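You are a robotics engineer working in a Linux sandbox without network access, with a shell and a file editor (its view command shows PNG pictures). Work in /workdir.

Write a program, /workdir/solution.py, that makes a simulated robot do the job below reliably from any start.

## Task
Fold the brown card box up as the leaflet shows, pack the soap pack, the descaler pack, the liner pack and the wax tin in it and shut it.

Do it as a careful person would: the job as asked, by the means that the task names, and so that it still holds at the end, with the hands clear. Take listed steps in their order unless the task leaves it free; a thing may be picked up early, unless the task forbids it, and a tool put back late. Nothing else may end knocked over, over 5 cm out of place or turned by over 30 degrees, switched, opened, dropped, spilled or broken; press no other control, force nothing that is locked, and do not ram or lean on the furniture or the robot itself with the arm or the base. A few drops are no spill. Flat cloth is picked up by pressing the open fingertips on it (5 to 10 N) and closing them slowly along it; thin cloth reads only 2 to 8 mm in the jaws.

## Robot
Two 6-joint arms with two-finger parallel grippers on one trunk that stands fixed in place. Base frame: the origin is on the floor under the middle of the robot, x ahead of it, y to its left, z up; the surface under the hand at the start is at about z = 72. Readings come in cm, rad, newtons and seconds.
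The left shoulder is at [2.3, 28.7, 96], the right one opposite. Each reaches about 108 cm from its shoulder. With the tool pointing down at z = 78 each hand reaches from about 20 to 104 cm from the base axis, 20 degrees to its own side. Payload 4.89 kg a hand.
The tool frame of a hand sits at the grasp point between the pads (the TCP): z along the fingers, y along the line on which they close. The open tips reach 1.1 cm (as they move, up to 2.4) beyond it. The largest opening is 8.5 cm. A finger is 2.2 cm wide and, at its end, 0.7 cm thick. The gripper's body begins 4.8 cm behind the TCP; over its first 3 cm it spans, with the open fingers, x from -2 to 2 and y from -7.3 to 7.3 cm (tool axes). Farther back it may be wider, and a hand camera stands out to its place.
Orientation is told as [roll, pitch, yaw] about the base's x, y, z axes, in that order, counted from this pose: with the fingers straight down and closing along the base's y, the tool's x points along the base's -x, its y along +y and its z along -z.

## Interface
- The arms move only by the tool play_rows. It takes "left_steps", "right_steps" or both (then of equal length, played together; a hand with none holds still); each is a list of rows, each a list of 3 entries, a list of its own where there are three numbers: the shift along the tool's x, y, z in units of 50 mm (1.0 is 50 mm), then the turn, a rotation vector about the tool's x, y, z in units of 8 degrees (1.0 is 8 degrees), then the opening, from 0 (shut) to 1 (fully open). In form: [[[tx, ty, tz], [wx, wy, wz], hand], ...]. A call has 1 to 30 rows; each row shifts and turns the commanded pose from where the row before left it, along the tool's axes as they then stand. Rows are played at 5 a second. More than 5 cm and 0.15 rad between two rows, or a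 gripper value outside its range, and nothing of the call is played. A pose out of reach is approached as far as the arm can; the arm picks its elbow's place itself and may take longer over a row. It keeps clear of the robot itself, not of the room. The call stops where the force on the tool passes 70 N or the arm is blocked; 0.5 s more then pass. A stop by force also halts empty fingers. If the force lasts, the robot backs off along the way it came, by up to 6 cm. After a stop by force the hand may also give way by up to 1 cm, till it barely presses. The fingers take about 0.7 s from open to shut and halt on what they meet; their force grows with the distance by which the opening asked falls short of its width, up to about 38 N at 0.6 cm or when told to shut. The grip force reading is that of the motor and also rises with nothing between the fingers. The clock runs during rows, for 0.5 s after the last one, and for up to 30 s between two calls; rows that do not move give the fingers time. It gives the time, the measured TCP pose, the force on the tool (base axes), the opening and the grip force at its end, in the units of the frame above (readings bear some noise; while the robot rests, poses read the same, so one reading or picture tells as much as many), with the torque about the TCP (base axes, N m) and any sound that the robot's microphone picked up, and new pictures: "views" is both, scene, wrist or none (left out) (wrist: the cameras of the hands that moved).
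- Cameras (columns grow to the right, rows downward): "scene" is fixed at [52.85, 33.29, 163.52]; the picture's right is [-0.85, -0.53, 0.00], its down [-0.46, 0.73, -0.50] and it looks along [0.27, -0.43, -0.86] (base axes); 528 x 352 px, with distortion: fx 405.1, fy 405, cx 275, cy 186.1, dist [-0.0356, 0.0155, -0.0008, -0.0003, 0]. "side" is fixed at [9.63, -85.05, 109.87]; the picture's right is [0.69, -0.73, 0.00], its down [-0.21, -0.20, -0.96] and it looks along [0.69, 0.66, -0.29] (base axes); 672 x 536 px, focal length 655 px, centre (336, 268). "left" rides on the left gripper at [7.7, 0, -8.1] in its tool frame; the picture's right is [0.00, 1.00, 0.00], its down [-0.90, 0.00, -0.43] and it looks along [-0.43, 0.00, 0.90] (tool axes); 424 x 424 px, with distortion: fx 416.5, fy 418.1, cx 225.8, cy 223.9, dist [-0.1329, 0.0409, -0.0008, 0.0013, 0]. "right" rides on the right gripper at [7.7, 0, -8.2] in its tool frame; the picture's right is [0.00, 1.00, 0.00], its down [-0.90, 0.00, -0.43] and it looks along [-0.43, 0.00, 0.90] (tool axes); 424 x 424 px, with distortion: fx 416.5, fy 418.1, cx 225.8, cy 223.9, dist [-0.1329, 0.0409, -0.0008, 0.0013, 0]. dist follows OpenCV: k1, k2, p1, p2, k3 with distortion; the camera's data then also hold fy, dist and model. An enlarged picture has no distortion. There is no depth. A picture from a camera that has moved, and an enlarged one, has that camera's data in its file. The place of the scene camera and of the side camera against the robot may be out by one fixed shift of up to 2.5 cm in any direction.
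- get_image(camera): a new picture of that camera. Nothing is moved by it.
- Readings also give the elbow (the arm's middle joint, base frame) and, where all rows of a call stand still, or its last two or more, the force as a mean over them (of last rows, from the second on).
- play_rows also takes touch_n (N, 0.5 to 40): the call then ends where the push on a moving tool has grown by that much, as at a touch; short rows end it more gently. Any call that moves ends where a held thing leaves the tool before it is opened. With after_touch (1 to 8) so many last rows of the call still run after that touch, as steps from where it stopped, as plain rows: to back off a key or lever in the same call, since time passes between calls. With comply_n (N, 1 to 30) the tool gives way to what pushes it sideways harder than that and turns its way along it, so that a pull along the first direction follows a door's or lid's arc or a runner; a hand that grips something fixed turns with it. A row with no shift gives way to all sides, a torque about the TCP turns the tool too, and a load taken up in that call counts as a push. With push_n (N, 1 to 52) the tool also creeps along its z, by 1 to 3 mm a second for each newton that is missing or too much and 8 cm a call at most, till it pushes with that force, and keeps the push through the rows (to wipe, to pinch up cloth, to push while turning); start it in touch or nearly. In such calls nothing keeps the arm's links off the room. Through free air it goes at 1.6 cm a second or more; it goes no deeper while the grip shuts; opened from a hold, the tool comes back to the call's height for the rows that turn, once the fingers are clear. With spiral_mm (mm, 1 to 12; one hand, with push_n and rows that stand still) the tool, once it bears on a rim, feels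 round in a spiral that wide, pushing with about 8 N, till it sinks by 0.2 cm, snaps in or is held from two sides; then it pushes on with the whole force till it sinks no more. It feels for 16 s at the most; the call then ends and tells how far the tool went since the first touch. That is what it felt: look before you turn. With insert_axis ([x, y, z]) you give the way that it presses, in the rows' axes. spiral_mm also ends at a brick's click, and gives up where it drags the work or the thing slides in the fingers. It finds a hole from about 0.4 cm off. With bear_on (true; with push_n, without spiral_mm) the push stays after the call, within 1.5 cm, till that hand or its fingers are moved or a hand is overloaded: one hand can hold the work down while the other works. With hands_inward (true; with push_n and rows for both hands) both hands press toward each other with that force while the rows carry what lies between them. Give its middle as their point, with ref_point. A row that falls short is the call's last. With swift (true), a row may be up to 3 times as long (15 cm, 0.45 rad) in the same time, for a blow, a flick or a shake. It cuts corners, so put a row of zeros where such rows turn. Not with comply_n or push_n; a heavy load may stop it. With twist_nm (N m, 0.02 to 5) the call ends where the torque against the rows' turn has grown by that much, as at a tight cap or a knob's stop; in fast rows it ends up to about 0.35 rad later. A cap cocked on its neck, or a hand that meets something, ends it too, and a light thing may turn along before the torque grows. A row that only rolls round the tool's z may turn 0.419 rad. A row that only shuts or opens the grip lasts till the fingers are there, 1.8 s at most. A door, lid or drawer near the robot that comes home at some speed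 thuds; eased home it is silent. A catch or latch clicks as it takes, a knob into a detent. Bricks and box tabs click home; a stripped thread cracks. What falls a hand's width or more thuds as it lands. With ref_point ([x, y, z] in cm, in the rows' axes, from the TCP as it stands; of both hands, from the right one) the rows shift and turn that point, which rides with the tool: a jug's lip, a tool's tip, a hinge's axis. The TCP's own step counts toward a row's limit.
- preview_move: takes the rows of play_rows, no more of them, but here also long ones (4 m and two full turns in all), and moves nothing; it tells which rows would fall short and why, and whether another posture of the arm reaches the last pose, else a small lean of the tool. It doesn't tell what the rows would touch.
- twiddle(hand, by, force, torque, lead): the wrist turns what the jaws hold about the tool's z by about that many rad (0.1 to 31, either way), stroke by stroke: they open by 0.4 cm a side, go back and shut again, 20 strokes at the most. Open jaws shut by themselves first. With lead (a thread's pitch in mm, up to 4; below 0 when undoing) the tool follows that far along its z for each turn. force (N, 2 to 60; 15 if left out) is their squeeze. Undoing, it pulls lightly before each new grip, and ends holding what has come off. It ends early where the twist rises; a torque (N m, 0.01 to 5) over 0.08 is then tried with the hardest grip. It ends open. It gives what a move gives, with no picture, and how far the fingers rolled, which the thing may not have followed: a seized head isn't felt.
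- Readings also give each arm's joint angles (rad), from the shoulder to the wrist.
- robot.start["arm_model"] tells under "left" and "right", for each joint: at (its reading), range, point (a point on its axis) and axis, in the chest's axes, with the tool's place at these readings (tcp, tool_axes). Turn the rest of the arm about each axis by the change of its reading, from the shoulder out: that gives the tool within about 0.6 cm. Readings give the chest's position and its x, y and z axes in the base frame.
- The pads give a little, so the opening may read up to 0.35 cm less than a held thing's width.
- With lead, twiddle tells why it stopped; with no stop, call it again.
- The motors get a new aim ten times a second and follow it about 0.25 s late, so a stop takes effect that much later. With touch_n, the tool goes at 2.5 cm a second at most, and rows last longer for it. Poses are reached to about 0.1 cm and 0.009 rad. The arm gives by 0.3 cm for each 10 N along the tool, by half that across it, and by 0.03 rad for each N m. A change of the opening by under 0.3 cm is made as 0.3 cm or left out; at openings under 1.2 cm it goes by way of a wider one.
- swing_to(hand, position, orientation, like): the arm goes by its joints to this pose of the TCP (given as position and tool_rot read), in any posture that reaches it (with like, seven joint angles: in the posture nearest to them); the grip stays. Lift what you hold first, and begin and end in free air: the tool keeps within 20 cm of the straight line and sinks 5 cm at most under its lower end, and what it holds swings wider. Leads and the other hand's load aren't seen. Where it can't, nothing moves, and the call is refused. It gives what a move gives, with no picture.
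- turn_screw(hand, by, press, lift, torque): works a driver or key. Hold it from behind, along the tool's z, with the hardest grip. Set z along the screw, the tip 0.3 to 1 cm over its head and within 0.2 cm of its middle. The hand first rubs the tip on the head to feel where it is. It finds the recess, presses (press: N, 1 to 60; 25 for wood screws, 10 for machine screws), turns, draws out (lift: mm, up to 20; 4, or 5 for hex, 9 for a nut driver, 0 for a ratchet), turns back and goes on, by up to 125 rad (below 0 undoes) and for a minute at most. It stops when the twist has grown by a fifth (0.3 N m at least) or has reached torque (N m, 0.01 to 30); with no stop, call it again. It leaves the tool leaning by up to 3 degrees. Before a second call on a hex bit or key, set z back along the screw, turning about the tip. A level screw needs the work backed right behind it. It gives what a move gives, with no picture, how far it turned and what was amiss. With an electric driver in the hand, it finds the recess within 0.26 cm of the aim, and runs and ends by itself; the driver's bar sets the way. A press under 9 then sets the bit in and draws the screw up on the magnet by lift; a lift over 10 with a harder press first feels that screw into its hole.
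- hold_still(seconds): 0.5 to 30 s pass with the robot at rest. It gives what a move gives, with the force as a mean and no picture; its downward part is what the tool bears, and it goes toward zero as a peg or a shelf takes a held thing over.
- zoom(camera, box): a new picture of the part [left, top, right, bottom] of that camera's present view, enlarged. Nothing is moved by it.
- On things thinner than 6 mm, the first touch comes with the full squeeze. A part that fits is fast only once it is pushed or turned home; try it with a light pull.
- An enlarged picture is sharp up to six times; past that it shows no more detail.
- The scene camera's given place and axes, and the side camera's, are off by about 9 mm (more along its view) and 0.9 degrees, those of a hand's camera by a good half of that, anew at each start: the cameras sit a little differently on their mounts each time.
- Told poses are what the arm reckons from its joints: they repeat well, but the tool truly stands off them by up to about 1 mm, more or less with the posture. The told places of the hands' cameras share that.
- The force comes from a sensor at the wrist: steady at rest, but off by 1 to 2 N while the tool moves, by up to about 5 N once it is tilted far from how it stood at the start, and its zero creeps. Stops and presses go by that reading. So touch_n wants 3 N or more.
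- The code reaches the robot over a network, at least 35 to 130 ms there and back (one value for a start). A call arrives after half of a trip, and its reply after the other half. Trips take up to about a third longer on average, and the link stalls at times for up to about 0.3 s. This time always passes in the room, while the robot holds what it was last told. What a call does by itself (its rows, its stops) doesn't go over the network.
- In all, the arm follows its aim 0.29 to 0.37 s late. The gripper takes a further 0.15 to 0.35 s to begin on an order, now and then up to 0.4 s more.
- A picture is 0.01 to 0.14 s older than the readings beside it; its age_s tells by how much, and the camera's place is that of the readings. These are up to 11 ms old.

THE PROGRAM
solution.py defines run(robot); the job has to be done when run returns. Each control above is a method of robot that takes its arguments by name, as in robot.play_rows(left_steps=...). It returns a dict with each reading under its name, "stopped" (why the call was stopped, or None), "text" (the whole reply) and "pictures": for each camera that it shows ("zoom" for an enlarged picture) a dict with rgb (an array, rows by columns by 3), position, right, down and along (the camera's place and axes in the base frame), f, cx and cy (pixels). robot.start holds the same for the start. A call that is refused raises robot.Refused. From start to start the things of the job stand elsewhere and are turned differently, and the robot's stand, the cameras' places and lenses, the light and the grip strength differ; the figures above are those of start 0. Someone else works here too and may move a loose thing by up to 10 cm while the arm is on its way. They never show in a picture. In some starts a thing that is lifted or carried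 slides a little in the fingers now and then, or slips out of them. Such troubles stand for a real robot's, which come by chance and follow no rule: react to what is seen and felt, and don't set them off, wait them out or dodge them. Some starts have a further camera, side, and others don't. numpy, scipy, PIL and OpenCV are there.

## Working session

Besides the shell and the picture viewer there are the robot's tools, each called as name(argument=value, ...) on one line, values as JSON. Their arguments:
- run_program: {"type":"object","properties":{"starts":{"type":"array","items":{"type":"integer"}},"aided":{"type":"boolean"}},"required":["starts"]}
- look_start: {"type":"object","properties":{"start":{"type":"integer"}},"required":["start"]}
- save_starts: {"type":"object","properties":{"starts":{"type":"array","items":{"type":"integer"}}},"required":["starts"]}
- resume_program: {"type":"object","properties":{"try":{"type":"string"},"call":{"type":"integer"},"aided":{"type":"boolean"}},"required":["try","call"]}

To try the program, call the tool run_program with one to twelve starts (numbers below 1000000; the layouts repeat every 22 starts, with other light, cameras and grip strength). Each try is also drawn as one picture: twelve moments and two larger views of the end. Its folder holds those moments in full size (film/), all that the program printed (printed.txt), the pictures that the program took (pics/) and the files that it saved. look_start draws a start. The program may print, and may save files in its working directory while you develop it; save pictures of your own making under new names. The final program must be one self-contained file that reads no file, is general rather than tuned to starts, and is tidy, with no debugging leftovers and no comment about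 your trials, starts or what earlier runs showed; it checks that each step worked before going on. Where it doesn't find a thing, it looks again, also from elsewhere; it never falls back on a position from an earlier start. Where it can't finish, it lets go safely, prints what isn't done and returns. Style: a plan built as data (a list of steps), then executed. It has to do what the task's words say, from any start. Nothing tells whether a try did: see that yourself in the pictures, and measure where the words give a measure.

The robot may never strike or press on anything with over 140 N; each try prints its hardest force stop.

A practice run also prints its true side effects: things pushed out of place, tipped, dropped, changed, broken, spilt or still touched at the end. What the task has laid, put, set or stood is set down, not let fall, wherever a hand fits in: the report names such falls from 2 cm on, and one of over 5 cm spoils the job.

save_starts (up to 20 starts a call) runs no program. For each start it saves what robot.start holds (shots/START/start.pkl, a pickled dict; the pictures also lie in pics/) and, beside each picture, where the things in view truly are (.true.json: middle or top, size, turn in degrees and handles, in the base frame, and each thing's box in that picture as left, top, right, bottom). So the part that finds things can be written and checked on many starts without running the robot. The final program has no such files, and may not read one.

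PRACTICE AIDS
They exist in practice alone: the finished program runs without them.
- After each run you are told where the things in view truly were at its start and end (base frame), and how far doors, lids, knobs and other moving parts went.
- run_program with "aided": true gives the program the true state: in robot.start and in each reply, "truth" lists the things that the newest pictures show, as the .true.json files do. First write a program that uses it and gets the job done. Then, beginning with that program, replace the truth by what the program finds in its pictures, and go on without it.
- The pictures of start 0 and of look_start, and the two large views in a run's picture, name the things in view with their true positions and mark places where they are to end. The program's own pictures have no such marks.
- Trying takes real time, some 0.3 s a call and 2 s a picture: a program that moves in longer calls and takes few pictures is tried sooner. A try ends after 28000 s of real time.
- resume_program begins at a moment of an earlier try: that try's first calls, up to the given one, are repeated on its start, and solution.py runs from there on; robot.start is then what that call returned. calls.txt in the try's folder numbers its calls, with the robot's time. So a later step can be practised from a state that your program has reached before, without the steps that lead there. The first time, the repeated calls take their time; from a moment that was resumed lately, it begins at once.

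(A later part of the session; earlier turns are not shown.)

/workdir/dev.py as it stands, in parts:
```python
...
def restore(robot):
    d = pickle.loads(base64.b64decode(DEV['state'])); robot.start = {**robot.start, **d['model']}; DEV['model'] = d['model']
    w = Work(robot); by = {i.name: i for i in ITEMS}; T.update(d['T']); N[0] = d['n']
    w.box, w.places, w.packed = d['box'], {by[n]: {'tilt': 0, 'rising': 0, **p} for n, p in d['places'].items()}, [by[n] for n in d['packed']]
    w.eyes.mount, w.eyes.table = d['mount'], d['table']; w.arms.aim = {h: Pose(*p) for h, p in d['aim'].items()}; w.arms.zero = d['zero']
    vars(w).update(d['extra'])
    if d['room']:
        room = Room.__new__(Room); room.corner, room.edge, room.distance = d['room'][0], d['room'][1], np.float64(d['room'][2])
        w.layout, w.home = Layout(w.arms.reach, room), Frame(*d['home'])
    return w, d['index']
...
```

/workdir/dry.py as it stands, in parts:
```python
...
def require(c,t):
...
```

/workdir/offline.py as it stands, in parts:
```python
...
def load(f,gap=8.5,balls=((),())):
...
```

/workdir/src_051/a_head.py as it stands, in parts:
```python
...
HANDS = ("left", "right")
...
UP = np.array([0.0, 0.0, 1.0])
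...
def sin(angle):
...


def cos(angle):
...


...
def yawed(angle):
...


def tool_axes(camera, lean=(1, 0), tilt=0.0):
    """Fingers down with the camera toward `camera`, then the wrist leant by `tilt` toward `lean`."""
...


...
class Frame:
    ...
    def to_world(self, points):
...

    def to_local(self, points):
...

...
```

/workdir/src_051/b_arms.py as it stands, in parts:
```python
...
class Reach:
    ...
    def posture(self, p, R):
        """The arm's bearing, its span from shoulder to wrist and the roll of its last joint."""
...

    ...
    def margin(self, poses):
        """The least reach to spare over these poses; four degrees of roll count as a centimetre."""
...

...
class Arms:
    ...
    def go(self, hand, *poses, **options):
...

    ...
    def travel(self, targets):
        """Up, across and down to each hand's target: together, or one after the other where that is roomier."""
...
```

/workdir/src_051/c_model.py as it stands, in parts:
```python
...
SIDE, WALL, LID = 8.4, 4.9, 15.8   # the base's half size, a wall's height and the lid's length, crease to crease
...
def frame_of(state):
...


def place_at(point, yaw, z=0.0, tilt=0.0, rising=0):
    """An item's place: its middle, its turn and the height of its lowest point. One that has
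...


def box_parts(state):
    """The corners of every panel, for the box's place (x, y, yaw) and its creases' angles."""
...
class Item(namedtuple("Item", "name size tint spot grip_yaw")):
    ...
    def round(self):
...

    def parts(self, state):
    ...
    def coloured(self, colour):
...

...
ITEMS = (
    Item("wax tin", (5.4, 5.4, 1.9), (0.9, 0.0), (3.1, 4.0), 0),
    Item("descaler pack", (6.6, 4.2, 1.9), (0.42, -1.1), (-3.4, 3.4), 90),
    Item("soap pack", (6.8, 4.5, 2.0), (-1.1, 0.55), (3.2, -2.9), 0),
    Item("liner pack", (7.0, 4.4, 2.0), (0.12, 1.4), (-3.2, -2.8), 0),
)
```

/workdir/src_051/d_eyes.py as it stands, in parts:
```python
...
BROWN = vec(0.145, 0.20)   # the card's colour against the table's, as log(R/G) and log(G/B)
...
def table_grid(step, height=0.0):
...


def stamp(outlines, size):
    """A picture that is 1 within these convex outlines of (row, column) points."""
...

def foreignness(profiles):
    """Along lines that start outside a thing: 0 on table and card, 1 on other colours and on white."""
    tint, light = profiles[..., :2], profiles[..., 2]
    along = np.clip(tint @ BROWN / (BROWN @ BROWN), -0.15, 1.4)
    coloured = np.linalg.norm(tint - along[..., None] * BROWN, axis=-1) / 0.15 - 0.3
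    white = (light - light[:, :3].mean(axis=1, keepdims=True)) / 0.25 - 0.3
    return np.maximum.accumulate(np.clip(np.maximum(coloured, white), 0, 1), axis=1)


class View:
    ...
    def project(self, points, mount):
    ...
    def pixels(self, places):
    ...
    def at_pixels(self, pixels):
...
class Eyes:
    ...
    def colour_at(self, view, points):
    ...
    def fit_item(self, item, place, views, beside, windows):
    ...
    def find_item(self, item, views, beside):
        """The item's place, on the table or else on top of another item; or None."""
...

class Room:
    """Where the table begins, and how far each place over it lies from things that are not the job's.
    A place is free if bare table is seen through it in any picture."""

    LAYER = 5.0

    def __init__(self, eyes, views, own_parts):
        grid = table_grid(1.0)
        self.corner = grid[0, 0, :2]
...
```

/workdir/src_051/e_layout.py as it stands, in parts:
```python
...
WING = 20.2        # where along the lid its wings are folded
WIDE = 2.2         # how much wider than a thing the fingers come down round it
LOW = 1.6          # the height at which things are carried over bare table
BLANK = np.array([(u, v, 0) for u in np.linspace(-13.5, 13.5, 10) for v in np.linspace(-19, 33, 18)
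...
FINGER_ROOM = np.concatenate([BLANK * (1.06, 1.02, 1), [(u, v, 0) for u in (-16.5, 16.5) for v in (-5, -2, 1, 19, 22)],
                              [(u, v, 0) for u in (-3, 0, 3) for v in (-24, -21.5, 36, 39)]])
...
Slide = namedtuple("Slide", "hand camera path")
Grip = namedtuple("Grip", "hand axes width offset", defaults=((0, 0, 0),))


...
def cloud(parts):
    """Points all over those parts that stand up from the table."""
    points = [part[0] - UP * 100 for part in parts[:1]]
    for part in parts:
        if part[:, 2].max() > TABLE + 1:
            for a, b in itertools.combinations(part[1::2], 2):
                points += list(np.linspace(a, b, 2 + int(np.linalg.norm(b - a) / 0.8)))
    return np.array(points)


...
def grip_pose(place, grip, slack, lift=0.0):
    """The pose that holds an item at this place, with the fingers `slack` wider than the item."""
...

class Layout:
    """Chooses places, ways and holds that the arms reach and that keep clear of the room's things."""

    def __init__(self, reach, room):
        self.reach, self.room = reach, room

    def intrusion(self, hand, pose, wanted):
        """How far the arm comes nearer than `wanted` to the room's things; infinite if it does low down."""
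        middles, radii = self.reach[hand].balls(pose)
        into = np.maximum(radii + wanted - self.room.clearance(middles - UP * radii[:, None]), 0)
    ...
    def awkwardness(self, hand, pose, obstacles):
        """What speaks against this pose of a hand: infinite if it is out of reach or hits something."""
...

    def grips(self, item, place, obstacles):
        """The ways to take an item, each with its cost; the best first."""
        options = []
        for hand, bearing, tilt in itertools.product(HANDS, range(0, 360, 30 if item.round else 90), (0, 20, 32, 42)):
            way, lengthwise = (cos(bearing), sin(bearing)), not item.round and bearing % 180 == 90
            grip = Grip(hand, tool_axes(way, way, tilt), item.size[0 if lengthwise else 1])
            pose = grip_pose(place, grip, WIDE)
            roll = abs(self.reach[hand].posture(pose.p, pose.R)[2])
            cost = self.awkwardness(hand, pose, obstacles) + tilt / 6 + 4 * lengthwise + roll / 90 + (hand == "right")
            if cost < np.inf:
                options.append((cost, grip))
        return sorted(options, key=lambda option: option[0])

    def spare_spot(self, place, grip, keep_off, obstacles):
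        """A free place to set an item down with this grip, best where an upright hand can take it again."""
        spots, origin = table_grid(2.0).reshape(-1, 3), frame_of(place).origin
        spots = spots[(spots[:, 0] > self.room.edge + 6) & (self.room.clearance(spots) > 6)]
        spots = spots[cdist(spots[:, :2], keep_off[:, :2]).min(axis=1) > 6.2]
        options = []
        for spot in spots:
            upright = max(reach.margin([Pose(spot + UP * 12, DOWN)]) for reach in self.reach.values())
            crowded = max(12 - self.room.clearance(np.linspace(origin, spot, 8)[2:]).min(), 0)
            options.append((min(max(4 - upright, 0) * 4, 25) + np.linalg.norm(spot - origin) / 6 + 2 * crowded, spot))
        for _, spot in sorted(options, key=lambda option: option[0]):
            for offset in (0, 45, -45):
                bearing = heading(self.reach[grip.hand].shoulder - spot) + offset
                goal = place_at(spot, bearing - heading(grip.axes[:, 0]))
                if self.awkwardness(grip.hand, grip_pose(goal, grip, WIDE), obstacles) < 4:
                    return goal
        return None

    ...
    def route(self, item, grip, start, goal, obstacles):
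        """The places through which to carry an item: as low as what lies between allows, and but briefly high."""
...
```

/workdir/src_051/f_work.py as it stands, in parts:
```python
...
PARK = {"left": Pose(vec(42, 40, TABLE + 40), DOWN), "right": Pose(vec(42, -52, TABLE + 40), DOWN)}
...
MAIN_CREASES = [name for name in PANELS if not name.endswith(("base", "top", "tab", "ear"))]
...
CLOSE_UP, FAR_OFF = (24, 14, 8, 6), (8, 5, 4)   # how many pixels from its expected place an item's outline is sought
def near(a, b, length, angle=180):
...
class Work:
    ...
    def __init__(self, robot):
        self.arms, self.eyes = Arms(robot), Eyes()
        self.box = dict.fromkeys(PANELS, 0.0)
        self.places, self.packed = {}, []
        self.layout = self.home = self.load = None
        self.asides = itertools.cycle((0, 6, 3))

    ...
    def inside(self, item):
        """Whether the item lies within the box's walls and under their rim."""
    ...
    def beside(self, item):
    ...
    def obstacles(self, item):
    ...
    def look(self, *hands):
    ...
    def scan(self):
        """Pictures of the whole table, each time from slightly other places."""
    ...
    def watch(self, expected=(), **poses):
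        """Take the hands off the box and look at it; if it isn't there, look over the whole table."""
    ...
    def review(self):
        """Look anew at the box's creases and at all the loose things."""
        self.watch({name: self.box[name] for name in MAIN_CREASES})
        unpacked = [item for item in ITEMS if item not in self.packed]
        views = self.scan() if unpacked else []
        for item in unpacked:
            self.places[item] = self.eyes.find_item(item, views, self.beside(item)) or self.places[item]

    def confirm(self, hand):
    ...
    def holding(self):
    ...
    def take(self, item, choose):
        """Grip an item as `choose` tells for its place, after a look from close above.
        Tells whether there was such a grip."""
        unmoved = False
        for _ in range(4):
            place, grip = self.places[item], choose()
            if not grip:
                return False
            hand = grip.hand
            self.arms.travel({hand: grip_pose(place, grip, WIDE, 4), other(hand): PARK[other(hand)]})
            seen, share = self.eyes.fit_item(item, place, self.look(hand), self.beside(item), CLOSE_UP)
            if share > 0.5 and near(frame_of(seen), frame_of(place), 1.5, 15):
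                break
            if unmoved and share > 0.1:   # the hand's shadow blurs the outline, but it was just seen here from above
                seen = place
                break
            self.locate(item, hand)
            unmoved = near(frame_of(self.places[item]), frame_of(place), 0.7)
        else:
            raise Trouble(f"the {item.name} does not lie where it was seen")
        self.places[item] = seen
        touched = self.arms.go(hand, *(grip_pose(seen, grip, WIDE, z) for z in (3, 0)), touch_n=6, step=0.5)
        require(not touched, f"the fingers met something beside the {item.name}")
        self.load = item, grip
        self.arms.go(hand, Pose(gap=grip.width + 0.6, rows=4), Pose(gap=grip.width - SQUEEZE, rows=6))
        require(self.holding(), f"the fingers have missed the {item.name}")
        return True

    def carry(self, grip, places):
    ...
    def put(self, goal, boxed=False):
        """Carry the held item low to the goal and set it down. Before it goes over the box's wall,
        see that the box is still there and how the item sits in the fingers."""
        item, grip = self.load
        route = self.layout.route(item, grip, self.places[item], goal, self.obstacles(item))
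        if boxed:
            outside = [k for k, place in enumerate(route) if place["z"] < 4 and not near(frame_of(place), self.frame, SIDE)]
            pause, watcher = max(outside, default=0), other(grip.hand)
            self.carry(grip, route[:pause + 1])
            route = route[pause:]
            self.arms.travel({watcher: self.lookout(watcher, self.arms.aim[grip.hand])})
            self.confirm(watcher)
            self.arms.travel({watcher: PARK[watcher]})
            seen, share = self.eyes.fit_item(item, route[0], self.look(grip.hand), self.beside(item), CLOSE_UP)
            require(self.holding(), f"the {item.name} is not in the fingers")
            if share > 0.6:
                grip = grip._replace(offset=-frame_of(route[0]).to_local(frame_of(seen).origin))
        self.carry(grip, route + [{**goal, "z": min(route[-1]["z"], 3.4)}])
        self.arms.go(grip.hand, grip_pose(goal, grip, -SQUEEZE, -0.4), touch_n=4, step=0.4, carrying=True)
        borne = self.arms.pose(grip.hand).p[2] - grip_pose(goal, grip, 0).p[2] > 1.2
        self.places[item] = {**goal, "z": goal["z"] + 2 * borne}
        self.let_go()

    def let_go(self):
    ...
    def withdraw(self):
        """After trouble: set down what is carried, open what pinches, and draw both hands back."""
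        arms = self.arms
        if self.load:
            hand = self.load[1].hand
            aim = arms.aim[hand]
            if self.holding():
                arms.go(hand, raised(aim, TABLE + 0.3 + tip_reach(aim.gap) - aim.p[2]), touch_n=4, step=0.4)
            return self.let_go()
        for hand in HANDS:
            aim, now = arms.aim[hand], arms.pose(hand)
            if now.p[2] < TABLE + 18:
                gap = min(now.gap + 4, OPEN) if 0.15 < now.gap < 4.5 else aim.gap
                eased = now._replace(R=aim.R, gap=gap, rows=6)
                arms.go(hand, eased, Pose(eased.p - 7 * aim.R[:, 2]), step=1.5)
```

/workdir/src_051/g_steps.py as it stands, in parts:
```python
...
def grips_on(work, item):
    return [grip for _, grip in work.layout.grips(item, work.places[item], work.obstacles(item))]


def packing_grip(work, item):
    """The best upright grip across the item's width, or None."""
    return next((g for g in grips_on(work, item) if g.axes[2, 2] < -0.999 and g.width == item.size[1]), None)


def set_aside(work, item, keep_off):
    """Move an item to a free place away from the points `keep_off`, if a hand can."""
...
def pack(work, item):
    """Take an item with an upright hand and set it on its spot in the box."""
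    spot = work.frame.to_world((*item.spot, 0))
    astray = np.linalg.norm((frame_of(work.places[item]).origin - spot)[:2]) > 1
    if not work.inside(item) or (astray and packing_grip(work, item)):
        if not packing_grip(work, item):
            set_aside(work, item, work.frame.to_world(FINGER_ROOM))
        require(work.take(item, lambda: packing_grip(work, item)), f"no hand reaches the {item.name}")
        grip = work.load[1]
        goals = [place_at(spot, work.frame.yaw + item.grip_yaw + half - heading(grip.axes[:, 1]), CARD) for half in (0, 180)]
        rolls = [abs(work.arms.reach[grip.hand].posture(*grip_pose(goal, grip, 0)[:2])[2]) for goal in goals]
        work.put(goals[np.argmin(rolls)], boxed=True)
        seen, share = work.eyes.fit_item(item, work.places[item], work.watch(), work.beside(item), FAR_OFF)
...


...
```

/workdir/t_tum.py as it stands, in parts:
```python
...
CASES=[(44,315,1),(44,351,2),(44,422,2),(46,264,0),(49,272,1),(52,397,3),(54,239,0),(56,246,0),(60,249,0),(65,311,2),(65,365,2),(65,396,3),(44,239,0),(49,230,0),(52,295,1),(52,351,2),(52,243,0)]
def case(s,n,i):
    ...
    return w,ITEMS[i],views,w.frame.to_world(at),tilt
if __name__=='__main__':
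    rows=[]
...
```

```bash
cd /workdir; export OMP_NUM_THREADS=1; python3 t_tum2.py 2>&1 | grep -v "seen err"
```

```text
(44, 315, 1) desc err [0.  0.1 0.2] tilt 22/160 z=0.3 yaw=-176 r=0 1.1s
(44, 351, 2) soap err [0.1 0.2 0.3] tilt 82/77 z=1.7 yaw=-102 r=90 1.4s
(44, 422, 2) soap err [0.1 0.2 0.3] tilt 77/62 z=1.0 yaw=-87 r=90 1.4s
(46, 264, 0) wax  err [0.1 0.1 0.2] tilt 78/80 z=0.3 yaw=-2 r=90 1.9s
(49, 272, 1) desc err [-0.  -0.1  0.6] tilt 86/90 z=0.9 yaw=-1 r=90 1.4s
(52, 397, 3) line err [0.3 0.2 0.1] tilt 19/162 z=0.4 yaw=-96 r=0 1.5s
(54, 239, 0) wax  err [ 0.1 -0.2  0.4] tilt 78/80 z=0.5 yaw=2 r=90 2.9s
(56, 246, 0) wax  err [0.  0.  0.1] tilt 81/81 z=0.2 yaw=2 r=90 2.0s
(60, 249, 0) wax  err [-0.1 -0.2  0.6] tilt 53/96 z=0.9 yaw=-2 r=90 1.5s
(65, 311, 2) soap err [-0.   0.1  0. ] tilt 33/33 z=2.6 yaw=71 r=0 1.4s
(65, 365, 2) soap err [ 0.3 -0.6  0.3] tilt 56/25 z=0.7 yaw=23 r=90 1.5s
(65, 396, 3) line err [-0.4  0.1  0.2] tilt 42/26 z=0.8 yaw=89 r=90 1.5s
(44, 239, 0) wax  err [-0.1  0.1  0.6] tilt 17/0 z=0.1 yaw=-159 r=0 1.7s
(49, 230, 0) wax  err [ 0.1 -0.1  0.3] tilt 13/180 z=0.0 yaw=144 r=90 1.5s
(52, 295, 1) desc err [ 0.3 -0.   0.4] tilt 0/180 z=0.6 yaw=20 r=90 1.1s
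(52, 351, 2) soap err [-0.6 -0.   1.5] tilt 72/0 z=0.3 yaw=-88 r=90 1.3s
(52, 243, 0) wax  err [0.1 0.1 0.2] tilt 2/180 z=0.0 yaw=-52 r=0 1.4s
```

View /workdir/v/tum.png

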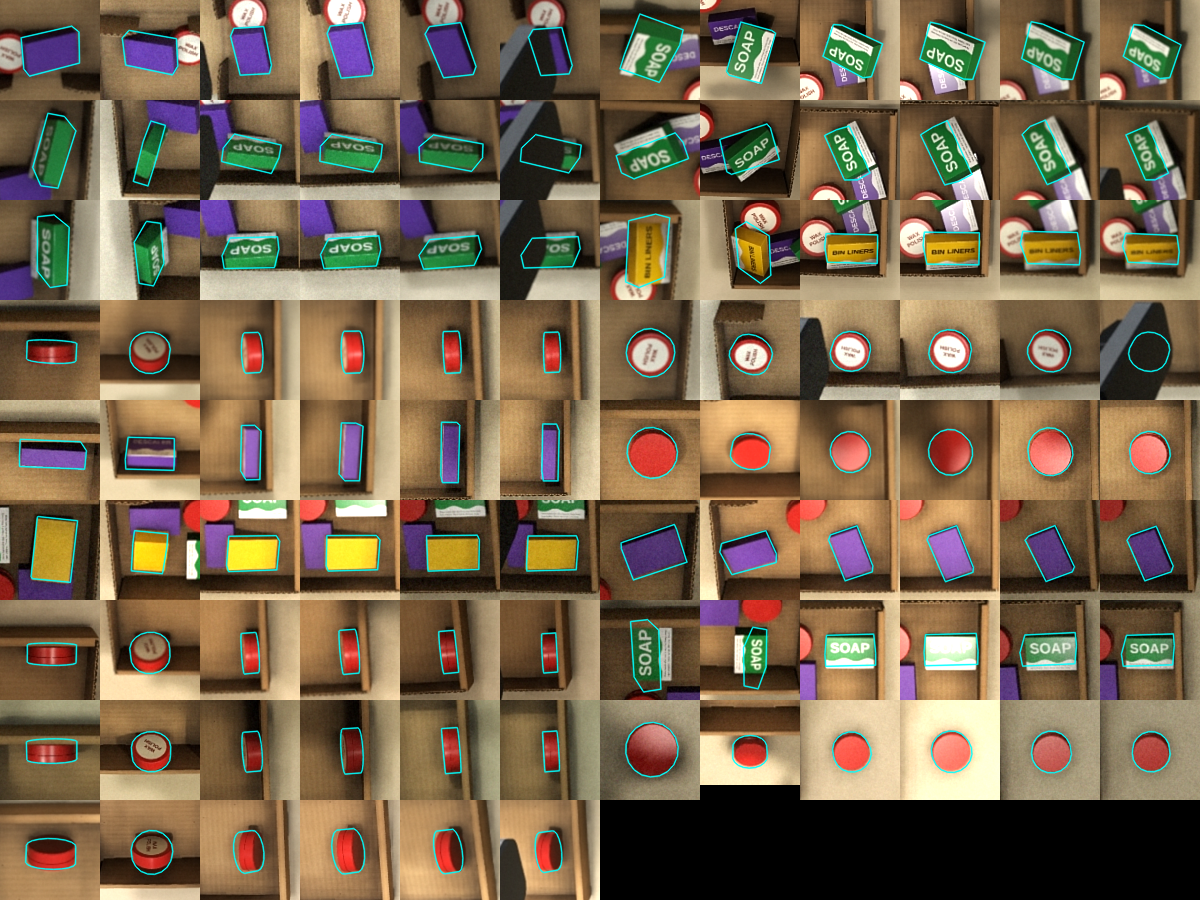

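```bash
cd /workdir && cat > t_tum3.py <<'E'
from t_tum import *
import time
def report(*a): pass
import offline; offline.report=report
def find_tumbled(self, item, views, box, K):
    frame=frame_of(box)
    grid = table_grid(0.5, 2.5)
    grid = grid[abs(frame.to_local(grid)[..., :2]).max(axis=-1) < SIDE + 9]
    votes = sum(1.0 * item.coloured(self.colour_at(view, grid)) for view in views)
    middle = np.median(grid[votes > votes.max() / 2], axis=0)
    cuts, size = [], (120, 120)
    for view in views:
        def pix(points,view=view): return view.pixels(view.project(points, self.mount[view.hand])).T
        corner = pix(middle).round() - size[0] / 2
        colour = view.at_pixels(np.indices(size) + corner[:, None, None]) - self.table[view.hand]
        own=item.coloured(colour)
        if not own.any(): continue
        others=np.any([o.coloured(colour) for o in ITEMS],axis=0)
        tint=colour[...,:2]
        along=tint@BROWN/(BROWN@BROWN)
        ev=np.nan_to_num(np.interp(along,K['x'],K['y']))
        ev[np.isnan(along)]=0
        ev[others]=K['o']
        if K['occ']:
            hid=[pix(p)-corner for p in box_parts(box) if ((p[1]-p[0])@(middle-p[0]))*((p[1]-p[0])@(view.position-p[0]))<0]
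            ev[stamp(hid,size)>0]=0
        ev[own]=1
        cuts.append((pix,corner,np.float32(ev)))
    def placed(x): return place_at(middle[:2] + x[:2], *x[2:5], 90 * round(x[5]))
    def misfit(x):
        solid = item.parts(placed(x))[0]
        return -sum(np.sum(evidence * stamp([pix(solid) - corner], size)) for pix, corner, evidence in cuts)
    bounds = [(-2.5, 2.5), (-2.5, 2.5), (-180, 180), (0, 4), (0, 95), (0, 1)]
    r=differential_evolution(misfit, bounds, maxiter=80, tol=0.003, seed=K.get('seed',0), polish=False)
    return placed(r.x),[c[2] for c in cuts]
KS=[dict(x=[-.6,-.2,.5],y=[.5,-.4,-.6],o=0,occ=0),dict(x=[-.6,-.2,.5],y=[.5,-.4,-.6],o=0,occ=1),dict(x=[-.3,.2,.7],y=[.5,0,-.6],o=-.2,occ=1),dict(x=[0,1],y=[.3,-.6],o=-.2,occ=1),dict(x=[0,1],y=[.3,-.6],o=-.2,occ=1,seed=1)]
if __name__=='__main__':
  ims=[]
  for c in CASES:
    w,it,views,p,tilt=case(*c);o=f'{c} {it.name[:4]} true {min(tilt,180-tilt):.0f}'
    for K in KS:
        pl,ev=find_tumbled(w.eyes,it,views,w.box,K);S=it.parts(pl)[0]
        o+=f' | {np.linalg.norm((S.mean(0)-p)[:2]):.1f} dz{(S.mean(0)-p)[2]:+.1f} t{pl["tilt"]:.0f}'
        if K is KS[1]: ims.append(np.hstack((ev+[ev[0]*0]*5)[:5]))
    print(o,flush=True)
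  ims+=[ims[0]*0];h=len(ims)//2
  Image.fromarray(np.uint8(127+127*np.hstack([np.vstack(ims[:h]),np.vstack(ims[h:])]))).save('v/tum.png')
E
OMP_NUM_THREADS=1 python3 t_tum3.py 2>&1 | grep -v "seen err"
```

```text
(44, 315, 1) desc true 20 | 0.1 dz+0.3 t20 | 0.2 dz+0.4 t20 | 0.2 dz+0.4 t6 | 0.1 dz+0.3 t16 | 0.1 dz+0.3 t17
(44, 351, 2) soap true 77 | 0.2 dz+0.4 t90 | 0.3 dz+0.3 t90 | 0.2 dz+0.1 t78 | 0.1 dz-0.1 t76 | 0.1 dz+0.1 t77
(44, 422, 2) soap true 62 | 0.1 dz+0.2 t68 | 0.2 dz+0.3 t69 | 0.2 dz+0.4 t12 | 0.2 dz+0.3 t61 | 0.3 dz+0.2 t61
(46, 264, 0) wax  true 80 | 0.2 dz+0.1 t85 | 0.2 dz+0.1 t85 | 0.2 dz+0.1 t95 | 0.1 dz+0.1 t79 | 0.2 dz+0.1 t85
(49, 272, 1) desc true 90 | 0.0 dz+0.4 t92 | 0.1 dz+0.3 t93 | 0.1 dz+0.5 t89 | 0.1 dz+0.6 t87 | 0.1 dz+0.7 t87
(52, 397, 3) line true 18 | 0.4 dz+0.0 t18 | 0.4 dz+0.1 t17 | 0.4 dz+0.1 t17 | 0.4 dz+0.1 t18 | 0.4 dz+0.0 t18
(54, 239, 0) wax  true 80 | 0.2 dz+0.3 t78 | 0.2 dz+0.1 t87 | 2.0 dz+3.1 t28 | 2.1 dz+3.1 t25 | 2.1 dz+3.0 t25
(56, 246, 0) wax  true 81 | 0.1 dz-0.0 t84 | 0.3 dz-0.1 t88 | 2.0 dz+2.7 t24 | 2.1 dz+3.0 t25 | 2.1 dz+3.1 t25
(60, 249, 0) wax  true 84 | 0.2 dz+0.2 t90 | 0.2 dz+0.2 t90 | 0.1 dz+0.3 t90 | 0.1 dz+0.2 t89 | 0.1 dz+0.2 t91
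(65, 311, 2) soap true 33 | 0.1 dz+0.1 t36 | 0.1 dz+0.1 t37 | 0.2 dz+0.4 t34 | 0.1 dz+0.2 t32 | 0.1 dz+0.3 t33
(65, 365, 2) soap true 25 | 0.2 dz+0.0 t33 | 0.2 dz-0.1 t33 | 0.2 dz+0.1 t22 | 0.2 dz+0.1 t20 | 0.2 dz+0.1 t22
(65, 396, 3) line true 26 | 0.9 dz+0.2 t37 | 0.9 dz+0.2 t36 | 0.3 dz+0.3 t12 | 0.2 dz+0.1 t13 | 0.2 dz+0.1 t12
(44, 239, 0) wax  true 0 | 0.1 dz+0.7 t19 | 0.1 dz+0.7 t19 | 0.1 dz+0.7 t20 | 0.1 dz+0.6 t17 | 0.1 dz+0.6 t20
(49, 230, 0) wax  true 0 | 0.1 dz+0.3 t10 | 0.1 dz+0.2 t8 | 0.2 dz+0.2 t8 | 0.2 dz+0.2 t9 | 0.1 dz+0.3 t11
(52, 295, 1) desc true 0 | 0.3 dz+0.2 t3 | 0.2 dz+0.6 t26 | 0.2 dz+0.4 t6 | 0.2 dz+0.5 t5 | 0.3 dz+0.4 t2
(52, 351, 2) soap true 0 | 0.1 dz+0.1 t4 | 0.2 dz-0.1 t5 | 0.2 dz+0.3 t11 | 0.2 dz+0.3 t12 | 0.2 dz+0.5 t14
(52, 243, 0) wax  true 0 | 0.2 dz+0.1 t0 | 0.2 dz+0.1 t0 | 0.1 dz+1.1 t16 | 0.1 dz+1.3 t19 | 0.1 dz+1.1 t18
```

View /workdir/v/tum.png

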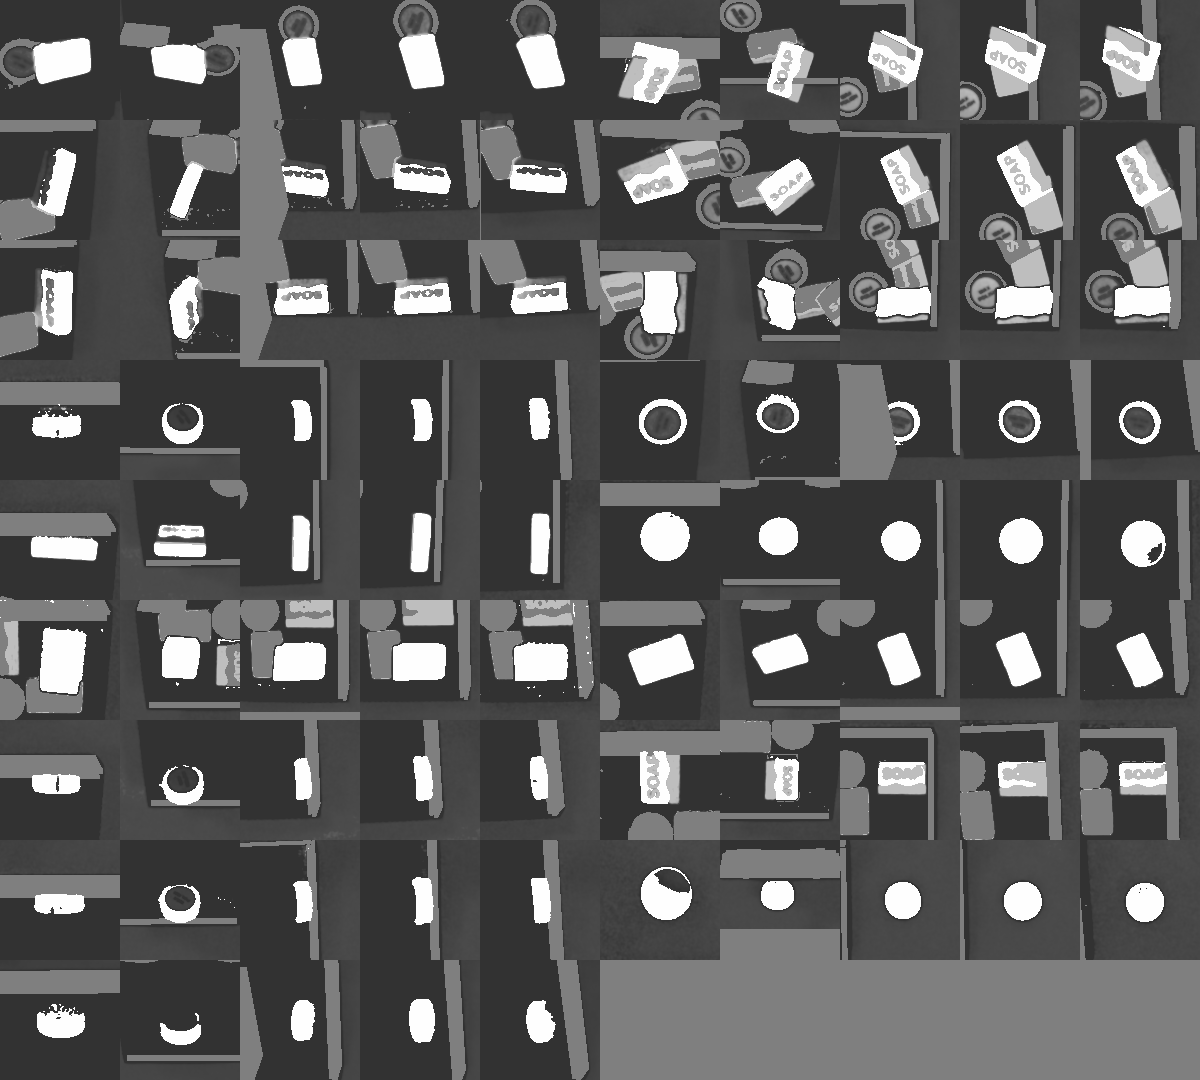

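```bash
cd /workdir && python3 - <<'E'
import re
def sub(f,a,b):
    s=open(f).read(); assert s.count(a)==1,(f,a,s.count(a)); open(f,'w').write(s.replace(a,b))
f='src/d_eyes.py'
s=open(f).read()
i=s.index('    def find_tumbled');j=s.index('class Room:')
s=s[:i]+'''    def find_tumbled(self, item, views, frame):
        """The place, however tilted, at which the item's outline covers most of its colours and least
        of the card in these pictures; or None if it is not in or beside the box at `frame`."""
        grid = table_grid(0.5, 2.5)
        grid = grid[abs(frame.to_local(grid)[..., :2]).max(axis=-1) < SIDE + 9]
        votes = np.sum([item.coloured(self.colour_at(view, grid)) for view in views], axis=0)
        if np.sum(votes > 1) < 12:
            return None
        middle, size, cuts = np.median(grid[votes > votes.max() / 2], axis=0), (120, 120), []

        def pixels(view, points):
            return view.pixels(view.project(points, self.mount[view.hand])).T

        for view in views:
            corner = pixels(view, middle).round() - size[0] / 2
            colour = view.at_pixels(np.indices(size) + corner[:, None, None]) - self.table[view.hand]
            if item.coloured(colour).any():
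                cuts.append((view, corner, item_evidence(item, colour)))

        def placed(x):
            return place_at(middle[:2] + x[:2], *x[2:5], 90 * round(x[5]))

        def misfit(x):
            solid = item.parts(placed(x))[0]
            return -sum(np.sum(evidence * stamp([pixels(view, solid) - corner], size)) for view, corner, evidence in cuts)

        bounds = [(-2.5, 2.5), (-2.5, 2.5), (-180, 180), (0, 4), (0, 95), (0, 1)]
        return placed(differential_evolution(misfit, bounds, maxiter=80, tol=0.003, seed=0, polish=False).x)


'''+s[j:]
open(f,'w').write(s)
sub(f,'''def foreignness(profiles):''','''def item_evidence(item, colour):
    """1 on the item's colour, less on white, 0 on the other items, and below 0 on table and card."""
    evidence = np.nan_to_num(np.interp(colour[..., :2] @ BROWN / (BROWN @ BROWN), (-0.6, -0.2, 0.5), (0.5, -0.4, -0.6)))
    for other in ITEMS:
        evidence[other.coloured(colour)] = other == item
    return ndimage.minimum_filter(evidence, EROSION)   # blur swells strong colours


def foreignness(profiles):''')
E
for e in 1 2 3; do sed "s/^import time/import time,offline; offline.EROSION=$e/" t_tum2.py > t_x.py; OMP_NUM_THREADS=1 python3 t_x.py 2>&1 | grep -v "seen err" | sed 's/yaw=.*//' > v/e$e.txt; done; paste v/e1.txt <(cut -d' ' -f5- v/e2.txt) <(cut -d' ' -f5- v/e3.txt)
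```

```text
(44, 315, 1) desc err [-0.1  0.   0.3] tilt 20/160 z=1.0 	err [-0.1  0.1  0.4] tilt 25/160 z=1.0 	err [-0.2 -0.   0.3] tilt 30/160 z=0.7 
(44, 351, 2) soap err [ 0.2 -0.1  0.4] tilt 90/77 z=2.0 	err [0.3 0.  0.5] tilt 93/77 z=2.0 	err [ 0.6 -0.2  0.2] tilt 78/77 z=1.6 
(44, 422, 2) soap err [-0.1  0.1  0.2] tilt 68/62 z=0.9 	err [0.  0.1 0.1] tilt 73/62 z=0.9 	err [ 0.2  0.2 -0.1] tilt 82/62 z=0.8 
(46, 264, 0) wax  err [0.  0.2 0.1] tilt 85/80 z=0.3 	 err [0.1 0.3 0.2] tilt 84/80 z=0.3 	 err [0.1 0.2 0. ] tilt 83/80 z=0.1 
(49, 272, 1) desc err [-0.   0.   0.4] tilt 92/90 z=0.7 	err [0.  0.  0.5] tilt 92/90 z=0.8 	err [ 0.  -0.   0.2] tilt 87/90 z=0.4 
(52, 397, 3) line err [0.3 0.2 0. ] tilt 18/162 z=0.4 	err [0.3 0.3 0.2] tilt 20/162 z=0.5 	err [0.2 0.2 0. ] tilt 20/162 z=0.3 
(54, 239, 0) wax  err [ 0.1 -0.2  0.3] tilt 78/80 z=0.4 	 err [ 0.1 -0.1  0.4] tilt 77/80 z=0.5 	 err [ 0.1 -0.3 -0.1] tilt 77/80 z=0.0 
(56, 246, 0) wax  err [ 0.   0.1 -0. ] tilt 84/81 z=0.1 	 err [ 0.1  0.2 -0. ] tilt 85/81 z=0.1 	 err [ 0.   0.1 -0.1] tilt 83/81 z=0.0 
(60, 249, 0) wax  err [-0.  -0.1  0.2] tilt 91/96 z=0.5 	 err [-0.  -0.1  0.7] tilt 87/96 z=0.9 	 err [ 0.  -0.2  0.1] tilt 86/96 z=0.4 
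(65, 311, 2) soap err [0.1 0.  0.1] tilt 36/33 z=2.5 	err [0.2 0.1 0.1] tilt 40/33 z=2.3 	err [ 0.2 -0.   0.1] tilt 42/33 z=2.3 
(65, 365, 2) soap err [0.2 0.  0. ] tilt 33/25 z=0.7 	err [0.3 0.1 0. ] tilt 37/25 z=0.7 	err [0.4 0.1 0.1] tilt 41/25 z=0.7 
(65, 396, 3) line err [-0.9  0.1  0.2] tilt 37/26 z=0.9 	err [-0.8  0.1  0.2] tilt 31/26 z=1.0 	err [-0.8  0.1 -0.2] tilt 23/26 z=0.8 
(44, 239, 0) wax  err [-0.1  0.1  0.7] tilt 19/0 z=0.1 	 err [-0.   0.1  0.8] tilt 21/0 z=0.1 	 err [-1.7  0.1  1.6] tilt 82/0 z=0.0 
(49, 230, 0) wax  err [ 0.1 -0.1  0.3] tilt 10/180 z=0.1 	 err [ 0.2 -0.1  0.2] tilt 10/180 z=0.0 	 err [ 0.1 -0.1 -0. ] tilt 5/180 z=0.0 
(52, 295, 1) desc err [0.2 0.1 0.2] tilt 3/180 z=0.3 	err [0.2 0.1 0.7] tilt 31/180 z=0.0 	err [0.2 0.  0.4] tilt 20/180 z=0.0 
(52, 351, 2) soap err [ 0.1 -0.1  0.1] tilt 4/0 z=0.1 	err [0.1 0.1 0.3] tilt 10/0 z=0.0 	err [-0.1 -0.1  1.2] tilt 61/0 z=0.0 
(52, 243, 0) wax  err [0.1 0.1 0.1] tilt 0/180 z=0.0 	 err [0.2 0.2 0.1] tilt 1/180 z=0.0 	 err [-0.2 -0.3  1.9] tilt 69/180 z=0.0 
```

```bash
cd /workdir && python3 - <<'E'
def sub(f,a,b):
    s=open(f).read(); assert s.count(a)==1,(f,a,s.count(a)); open(f,'w').write(s.replace(a,b))
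sub('src/d_eyes.py','''    return ndimage.minimum_filter(evidence, EROSION)   # blur swells strong colours
''','''    return evidence
''')
f='src/e_layout.py'
sub(f,'''WIDE = 2.2         # how much wider than a thing the fingers come down round it
''','''SLACKS = 2.2, 1.2  # how much wider than a thing the fingers come down round it: with room, and in a tight spot
''')
sub(f,'''Grip = namedtuple("Grip", "hand axes width offset", defaults=((0, 0, 0),))
''','''Grip = namedtuple("Grip", "hand axes width slack offset laid")   # laid: the axes that tip a thing on edge over
''')
sub(f,'''            for a, b in itertools.combinations(part[1::2], 2):
                points += list(np.linspace(a, b, 2 + int(np.linalg.norm(b - a) / 0.8)))
''','''            for layer in (part[1::2], (part[::2] + part[1::2]) / 2):
                for a, b in itertools.combinations(layer, 2):
                    points += list(np.linspace(a, b, 2 + int(np.linalg.norm(b - a) / 0.8)))
''')
sub(f,'''class Layout:
''','''def laid_over(grip):
    """The grip as it is when the item is set down."""
    return grip if grip.laid is None else grip._replace(axes=grip.laid, offset=np.zeros(3), laid=None)


class Layout:
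''')
s=open(f).read()
i=s.index('    def grips(');j=s.index('    def spare_spot')
s=s[:i]+'''    def grips(self, item, place, obstacles):
        """The ways to take an item; the best first. A tumbled one is taken from above, by faces that stand upright."""
        options, rising = [], yawed(place["rising"])[:, 0]
        middle = UP * max(np.ptp(item.parts(place)[0][:, 2]) / 2 - 1.6, 0)
        bearings = [b for b in range(0, 360, 30 if item.round else 90) if place["tilt"] < 30 or b % 180 == place["rising"]]
        styles = [(tilt, np.zeros(3)) for tilt in (0, 20, 32, 42)]
        if place["tilt"]:
            styles = [(0, aside * rising + higher * UP) for aside in (0, 0.7, -0.7) for higher in (0, 0.7)]
        for hand, bearing, (tilt, offset), slack in itertools.product(HANDS, bearings, styles, SLACKS):
            way, lengthwise = (cos(bearing), sin(bearing)), not item.round and bearing % 180 == 90
            laid = tool_axes(way, rising, 42) if place["tilt"] > 45 else None
            grip = Grip(hand, tool_axes(way, way, tilt), item.size[0 if lengthwise else 1], slack, middle + offset, laid)
            pose = grip_pose(place, grip, slack)
            roll = abs(self.reach[hand].posture(pose.p, pose.R)[2])
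            cost = self.awkwardness(hand, pose, obstacles) + tilt / 6 + 4 * lengthwise + roll / 90 + (hand == "right")
            if cost < np.inf:
                options.append((cost + 3 * (SLACKS[0] - slack) + 2 * abs(offset).sum(), grip))
        return [grip for _, grip in sorted(options, key=lambda option: option[0])]

'''+s[j:]
open(f,'w').write(s)
sub(f,'''                if self.awkwardness(grip.hand, grip_pose(goal, grip, WIDE), obstacles) < 4:
''','''                if all(self.awkwardness(g.hand, grip_pose(goal, g, g.slack), obstacles) < 4 for g in (grip, laid_over(grip))):
''')
f='src/f_work.py'
sub(f,'''        self.places, self.packed = {}, []
''','''        self.places, self.packed, self.dropped = {}, [], set()
''')
sub(f,'''        self.watch({name: self.box[name] for name in MAIN_CREASES})
        unpacked = [item for item in ITEMS if item not in self.packed]
        views = self.scan() if unpacked else []
        for item in unpacked:
            self.places[item] = self.eyes.find_item(item, views, self.beside(item)) or self.places[item]
''','''        near_views = self.watch({name: self.box[name] for name in MAIN_CREASES})
        unpacked = [item for item in ITEMS if item not in self.packed]
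        views = self.scan() if unpacked else []
        for item in unpacked:
            place = self.eyes.find_item(item, views, self.beside(item))
            if self.box["front wall"] > 80 and (not place or near(frame_of(place), self.frame, SIDE + 7)):
                tumbled = self.eyes.find_tumbled(item, near_views + views, self.frame)
                if tumbled and (not place or tumbled["tilt"] > 25 or abs(tumbled["z"] - place["z"]) > 0.9):
                    place = tumbled
            self.places[item] = place or self.places[item]
''')
sub(f,'''            self.arms.travel({hand: grip_pose(place, grip, WIDE, 4), other(hand): PARK[other(hand)]})
            seen, share = self.eyes.fit_item(item, place, self.look(hand), self.beside(item), CLOSE_UP)
            if share > 0.5 and near(frame_of(seen), frame_of(place), 1.5, 15):
                break
            if unmoved and share > 0.1:   # the hand's shadow blurs the outline, but it was just seen here from above
                seen = place
                break
''','''            self.arms.travel({hand: grip_pose(place, grip, grip.slack, 4), other(hand): PARK[other(hand)]})
            seen, share = self.eyes.fit_item(item, place, self.look(hand), self.beside(item), CLOSE_UP)
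            if place["tilt"] or (unmoved and 0.1 < share < 0.5):   # shade blurs the outline, but it was just seen here
                seen = place
                break
            if share > 0.5 and near(frame_of(seen), frame_of(place), 1.5, 15):
                break
''')
sub(f,'''*(grip_pose(seen, grip, WIDE, z) for z in (3, 0))''','''*(grip_pose(seen, grip, grip.slack, z) for z in (3, 0))''')
sub(f,'''        self.carry(grip, route + [{**goal, "z": min(route[-1]["z"], 3.4)}])
''','''        self.carry(grip, route + [{**goal, "z": min(route[-1]["z"], 3.4)}])
        if grip.laid is not None:
            grip = laid_over(grip)
            self.carry(grip, [{**goal, "z": 2.0}])
''')
sub(f,'''        self.places[item] = {**goal, "z": goal["z"] + 2 * borne}
''','''        self.places[item] = {**goal, "z": goal["z"] + 2 * borne}
        self.dropped.discard(item)
''')
sub(f,'''            hand = self.load[1].hand
            aim = arms.aim[hand]
            if self.holding():
                arms.go(hand, raised''','''            item, grip = self.load
            aim = arms.aim[grip.hand]
            self.dropped.add(item)
            if self.holding():
                arms.go(grip.hand, raised''')
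f='src/g_steps.py'
sub(f,'''    return [grip for _, grip in work.layout.grips(item, work.places[item], work.obstacles(item))]
''','''    return work.layout.grips(item, work.places[item], work.obstacles(item))
''')
sub(f,'''    """The best upright grip across the item's width, or None."""
    return next((g for g in grips_on(work, item) if g.axes[2, 2] < -0.999 and g.width == item.size[1]), None)
''','''    """The best upright grip across the width of an item that lies flat, or None."""
    grips = [] if work.places[item]["tilt"] else grips_on(work, item)
    return next((grip for grip in grips if grip.axes[2, 2] < -0.999 and grip.width == item.size[1]), None)
''')
sub(f,'''    astray = np.linalg.norm((frame_of(work.places[item]).origin - spot)[:2]) > 1
    if not work.inside(item) or (astray and packing_grip(work, item)):
        if not packing_grip(work, item):
            set_aside(work, item, work.frame.to_world(FINGER_ROOM))
        require(''','''    astray = item in work.dropped or np.linalg.norm((frame_of(work.places[item]).origin - spot)[:2]) > 1
    if astray and not packing_grip(work, item):
        set_aside(work, item, work.frame.to_world(FINGER_ROOM))
    if not work.inside(item) or (astray and packing_grip(work, item)):
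        require(''')
E
grep -n "WIDE" src/*.py dry.py; sed -n '/def take/,/def carry/p' src/f_work.py
```

```text
    def take(self, item, choose):
        """Grip an item as `choose` tells for its place, after a look from close above.
        Tells whether there was such a grip."""
        unmoved = False
        for _ in range(4):
            place, grip = self.places[item], choose()
            if not grip:
                return False
            hand = grip.hand
            self.arms.travel({hand: grip_pose(place, grip, grip.slack, 4), other(hand): PARK[other(hand)]})
            seen, share = self.eyes.fit_item(item, place, self.look(hand), self.beside(item), CLOSE_UP)
            if place["tilt"] or (unmoved and 0.1 < share < 0.5):   # shade blurs the outline, but it was just seen here
                seen = place
                break
            if share > 0.5 and near(frame_of(seen), frame_of(place), 1.5, 15):
                break
            self.locate(item, hand)
            unmoved = near(frame_of(self.places[item]), frame_of(place), 0.7)
        else:
            raise Trouble(f"the {item.name} does not lie where it was seen")
        self.places[item] = seen
        touched = self.arms.go(hand, *(grip_pose(seen, grip, grip.slack, z) for z in (3, 0)), touch_n=6, step=0.5)
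        require(not touched, f"the fingers met something beside the {item.name}")
        self.load = item, grip
        self.arms.go(hand, Pose(gap=grip.width + 0.6, rows=4), Pose(gap=grip.width - SQUEEZE, rows=6))
        require(self.holding(), f"the fingers have missed the {item.name}")
        return True

    def carry(self, grip, places):
```

```bash
cd /workdir && python3 - <<'E'
def sub(f,a,b):
    s=open(f).read(); assert s.count(a)==1,(f,a,s.count(a)); open(f,'w').write(s.replace(a,b))
sub('src/f_work.py','''            if place["tilt"] or (unmoved and 0.1 < share < 0.5):   # shade blurs the outline, but it was just seen here
                seen = place
                break
            if share > 0.5 and near(frame_of(seen), frame_of(place), 1.5, 15):
                break
''','''            if not place["tilt"] and share > 0.5 and near(frame_of(seen), frame_of(place), 1.5, 15):
                place = self.places[item] = seen
                break
            if place["tilt"] or (unmoved and share > 0.1):   # shade blurs the outline, but it was just seen here
                break
''')
sub('src/f_work.py','''        self.places[item] = seen
        touched = self.arms.go(hand, *(grip_pose(seen, grip, grip.slack, z)''','''        touched = self.arms.go(hand, *(grip_pose(place, grip, grip.slack, z)''')
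E
cat > t_tum4.py <<'E'
from t_tum import *
import time,offline
offline.report=lambda *a:None
for c in CASES:
    w,it,views,p,tilt=case(*c);t=time.time()
    w.watch=lambda *a:views[:2];w.scan=lambda:views[2:]
    w.review();pl=w.places[it];G=grips_on(w,it)
    o=f'{c} {it.name[:4]} true {min(tilt,180-tilt):.0f} at {w.frame.to_local(p).round(1)} est t{pl["tilt"]:.0f} z{pl["z"]:.1f} e={np.hypot(pl["x"]-p[0],pl["y"]-p[1]):.1f} in={w.inside(it)} n={len(G)} pk={bool(packing_grip(w,it))}'
    ob=w.obstacles(it);keep=np.concatenate([w.frame.to_world(FINGER_ROOM),ob])
    for g in G[:4]:
        sp=w.layout.spare_spot(pl,g,keep,ob)
        if sp:
            r=w.layout.route(it,g,pl,sp,ob);m=w.arms.reach[g.hand].margin([grip_pose(q,g,0) for q in r])
            o+=f' {g.hand[0]} w{g.width} s{g.slack} off{g.offset.round(1)} spot {frame_of(sp).origin[:2]} m={m:.1f} z={[round(q["z"],1) for q in r][:2]}';break
    print(o,[k.name[:3] for k in ITEMS if k!=it and w.places[k]['tilt']],f'{time.time()-t:.0f}s',flush=True)
E
OMP_NUM_THREADS=1 python3 t_tum4.py 2>&1 | sed 's/np.float64//g'
```

```text
(44, 315, 1) desc true 20 at [-1.7  3.6  2.3] est t20 z1.0 e=0.1 in=True n=50 pk=False l w4.2 s2.2 off[0.  0.7 0. ] spot [75. -3.] m=5.3 z=[(2.9), (2.9)] [] 3s
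(44, 351, 2) soap true 77 at [-4.7 -1.6  3.8] est t90 z2.0 e=0.2 in=False n=48 pk=False l w6.8 s2.2 off[0.  0.  0.7] spot [69.  3.] m=3.8 z=[(6.0), (6.0)] [] 4s
(44, 422, 2) soap true 62 at [-6.9 -1.   3.2] est t68 z0.9 e=0.1 in=False n=24 pk=False l w6.8 s2.2 off[0.  0.  0.9] spot [67.  3.] m=4.1 z=[(6.0), (6.0)] [] 4s
(46, 264, 0) wax  true 80 at [ 0.5 -4.7  2.9] est t85 z0.3 e=0.2 in=False n=48 pk=False r w5.4 s2.2 off[0.  0.  1.2] spot [57. 11.] m=18.7 z=[(5.8), (5.9)] [] 5s
(49, 272, 1) desc true 90 at [-3.7 -6.   2.4] est t92 z0.7 e=0.0 in=False n=0 pk=False [] 3s
(52, 397, 3) line true 18 at [-3.8 -1.4  2.4] est t0 z0.0 e=0.6 in=True n=0 pk=False [] 2s
(54, 239, 0) wax  true 80 at [-3.9 -6.5  2.9] est t78 z0.4 e=0.2 in=False n=4 pk=False l w5.4 s1.2 off[0.  0.  1.9] spot [79. -9.] m=3.4 z=[(5.9), (5.9)] [] 5s
(56, 246, 0) wax  true 81 at [ 0.6 -6.4  2.9] est t84 z0.1 e=0.1 in=False n=16 pk=False l w5.4 s2.2 off[-0.  -0.7  1.1] spot [75.  7.] m=14.6 z=[(5.8), (5.8)] [] 5s
(60, 249, 0) wax  true 84 at [-1.1 -4.   3. ] est t91 z0.5 e=0.1 in=False n=48 pk=False l w5.4 s2.2 off[0.  0.  1.1] spot [79. -1.] m=7.9 z=[(5.9), (5.9)] [] 5s
(65, 311, 2) soap true 33 at [ 1.7 -5.9  5.2] est t36 z2.5 e=0.1 in=False n=32 pk=False l w4.5 s2.2 off[0.  0.  1.9] spot [73.  3.] m=15.0 z=[(5.8), (5.8)] [] 3s
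(65, 365, 2) soap true 25 at [ 3.1 -2.5  2.8] est t33 z0.7 e=0.2 in=True n=4 pk=False l w6.8 s1.2 off[-0.  -0.7  1.2] spot [75. -1.] m=10.6 z=[(5.8), (5.8)] [] 3s
(65, 396, 3) line true 26 at [-6.2 -3.8  2.8] est t37 z0.9 e=0.9 in=False n=0 pk=False [] 2s
(44, 239, 0) wax  true 0 at [-5.1  0.7  1.2] est t0 z0.0 e=0.1 in=True n=40 pk=True l w5.4 s2.2 off[0. 0. 0.] spot [81. -9.] m=1.9 z=[(6.0), (6.0)] [] 6s
(49, 230, 0) wax  true 0 at [-0.6 -2.9  1.2] est t0 z0.0 e=0.3 in=True n=57 pk=True l w5.4 s2.2 off[0. 0. 0.] spot [77.  3.] m=11.7 z=[(1.6), (2.8)] [] 4s
(52, 295, 1) desc true 0 at [-4.4 -1.9  1.2] est t0 z0.0 e=0.2 in=False n=13 pk=True l w4.2 s2.2 off[0. 0. 0.] spot [77. 11.] m=5.6 z=[(6.0), (6.0)] [] 3s
(52, 351, 2) soap true 0 at [ 1.8 -3.9  1.3] est t0 z0.0 e=0.3 in=True n=24 pk=True l w4.5 s2.2 off[0. 0. 0.] spot [57.  9.] m=11.4 z=[(5.9), (5.9)] [] 3s
(52, 243, 0) wax  true 0 at [ -0.5 -16.2   0.9] est t0 z0.0 e=0.1 in=False n=158 pk=True l w5.4 s2.2 off[0. 0. 0.] spot [57.  9.] m=18.2 z=[(1.6), (1.6)] [] 2s
```

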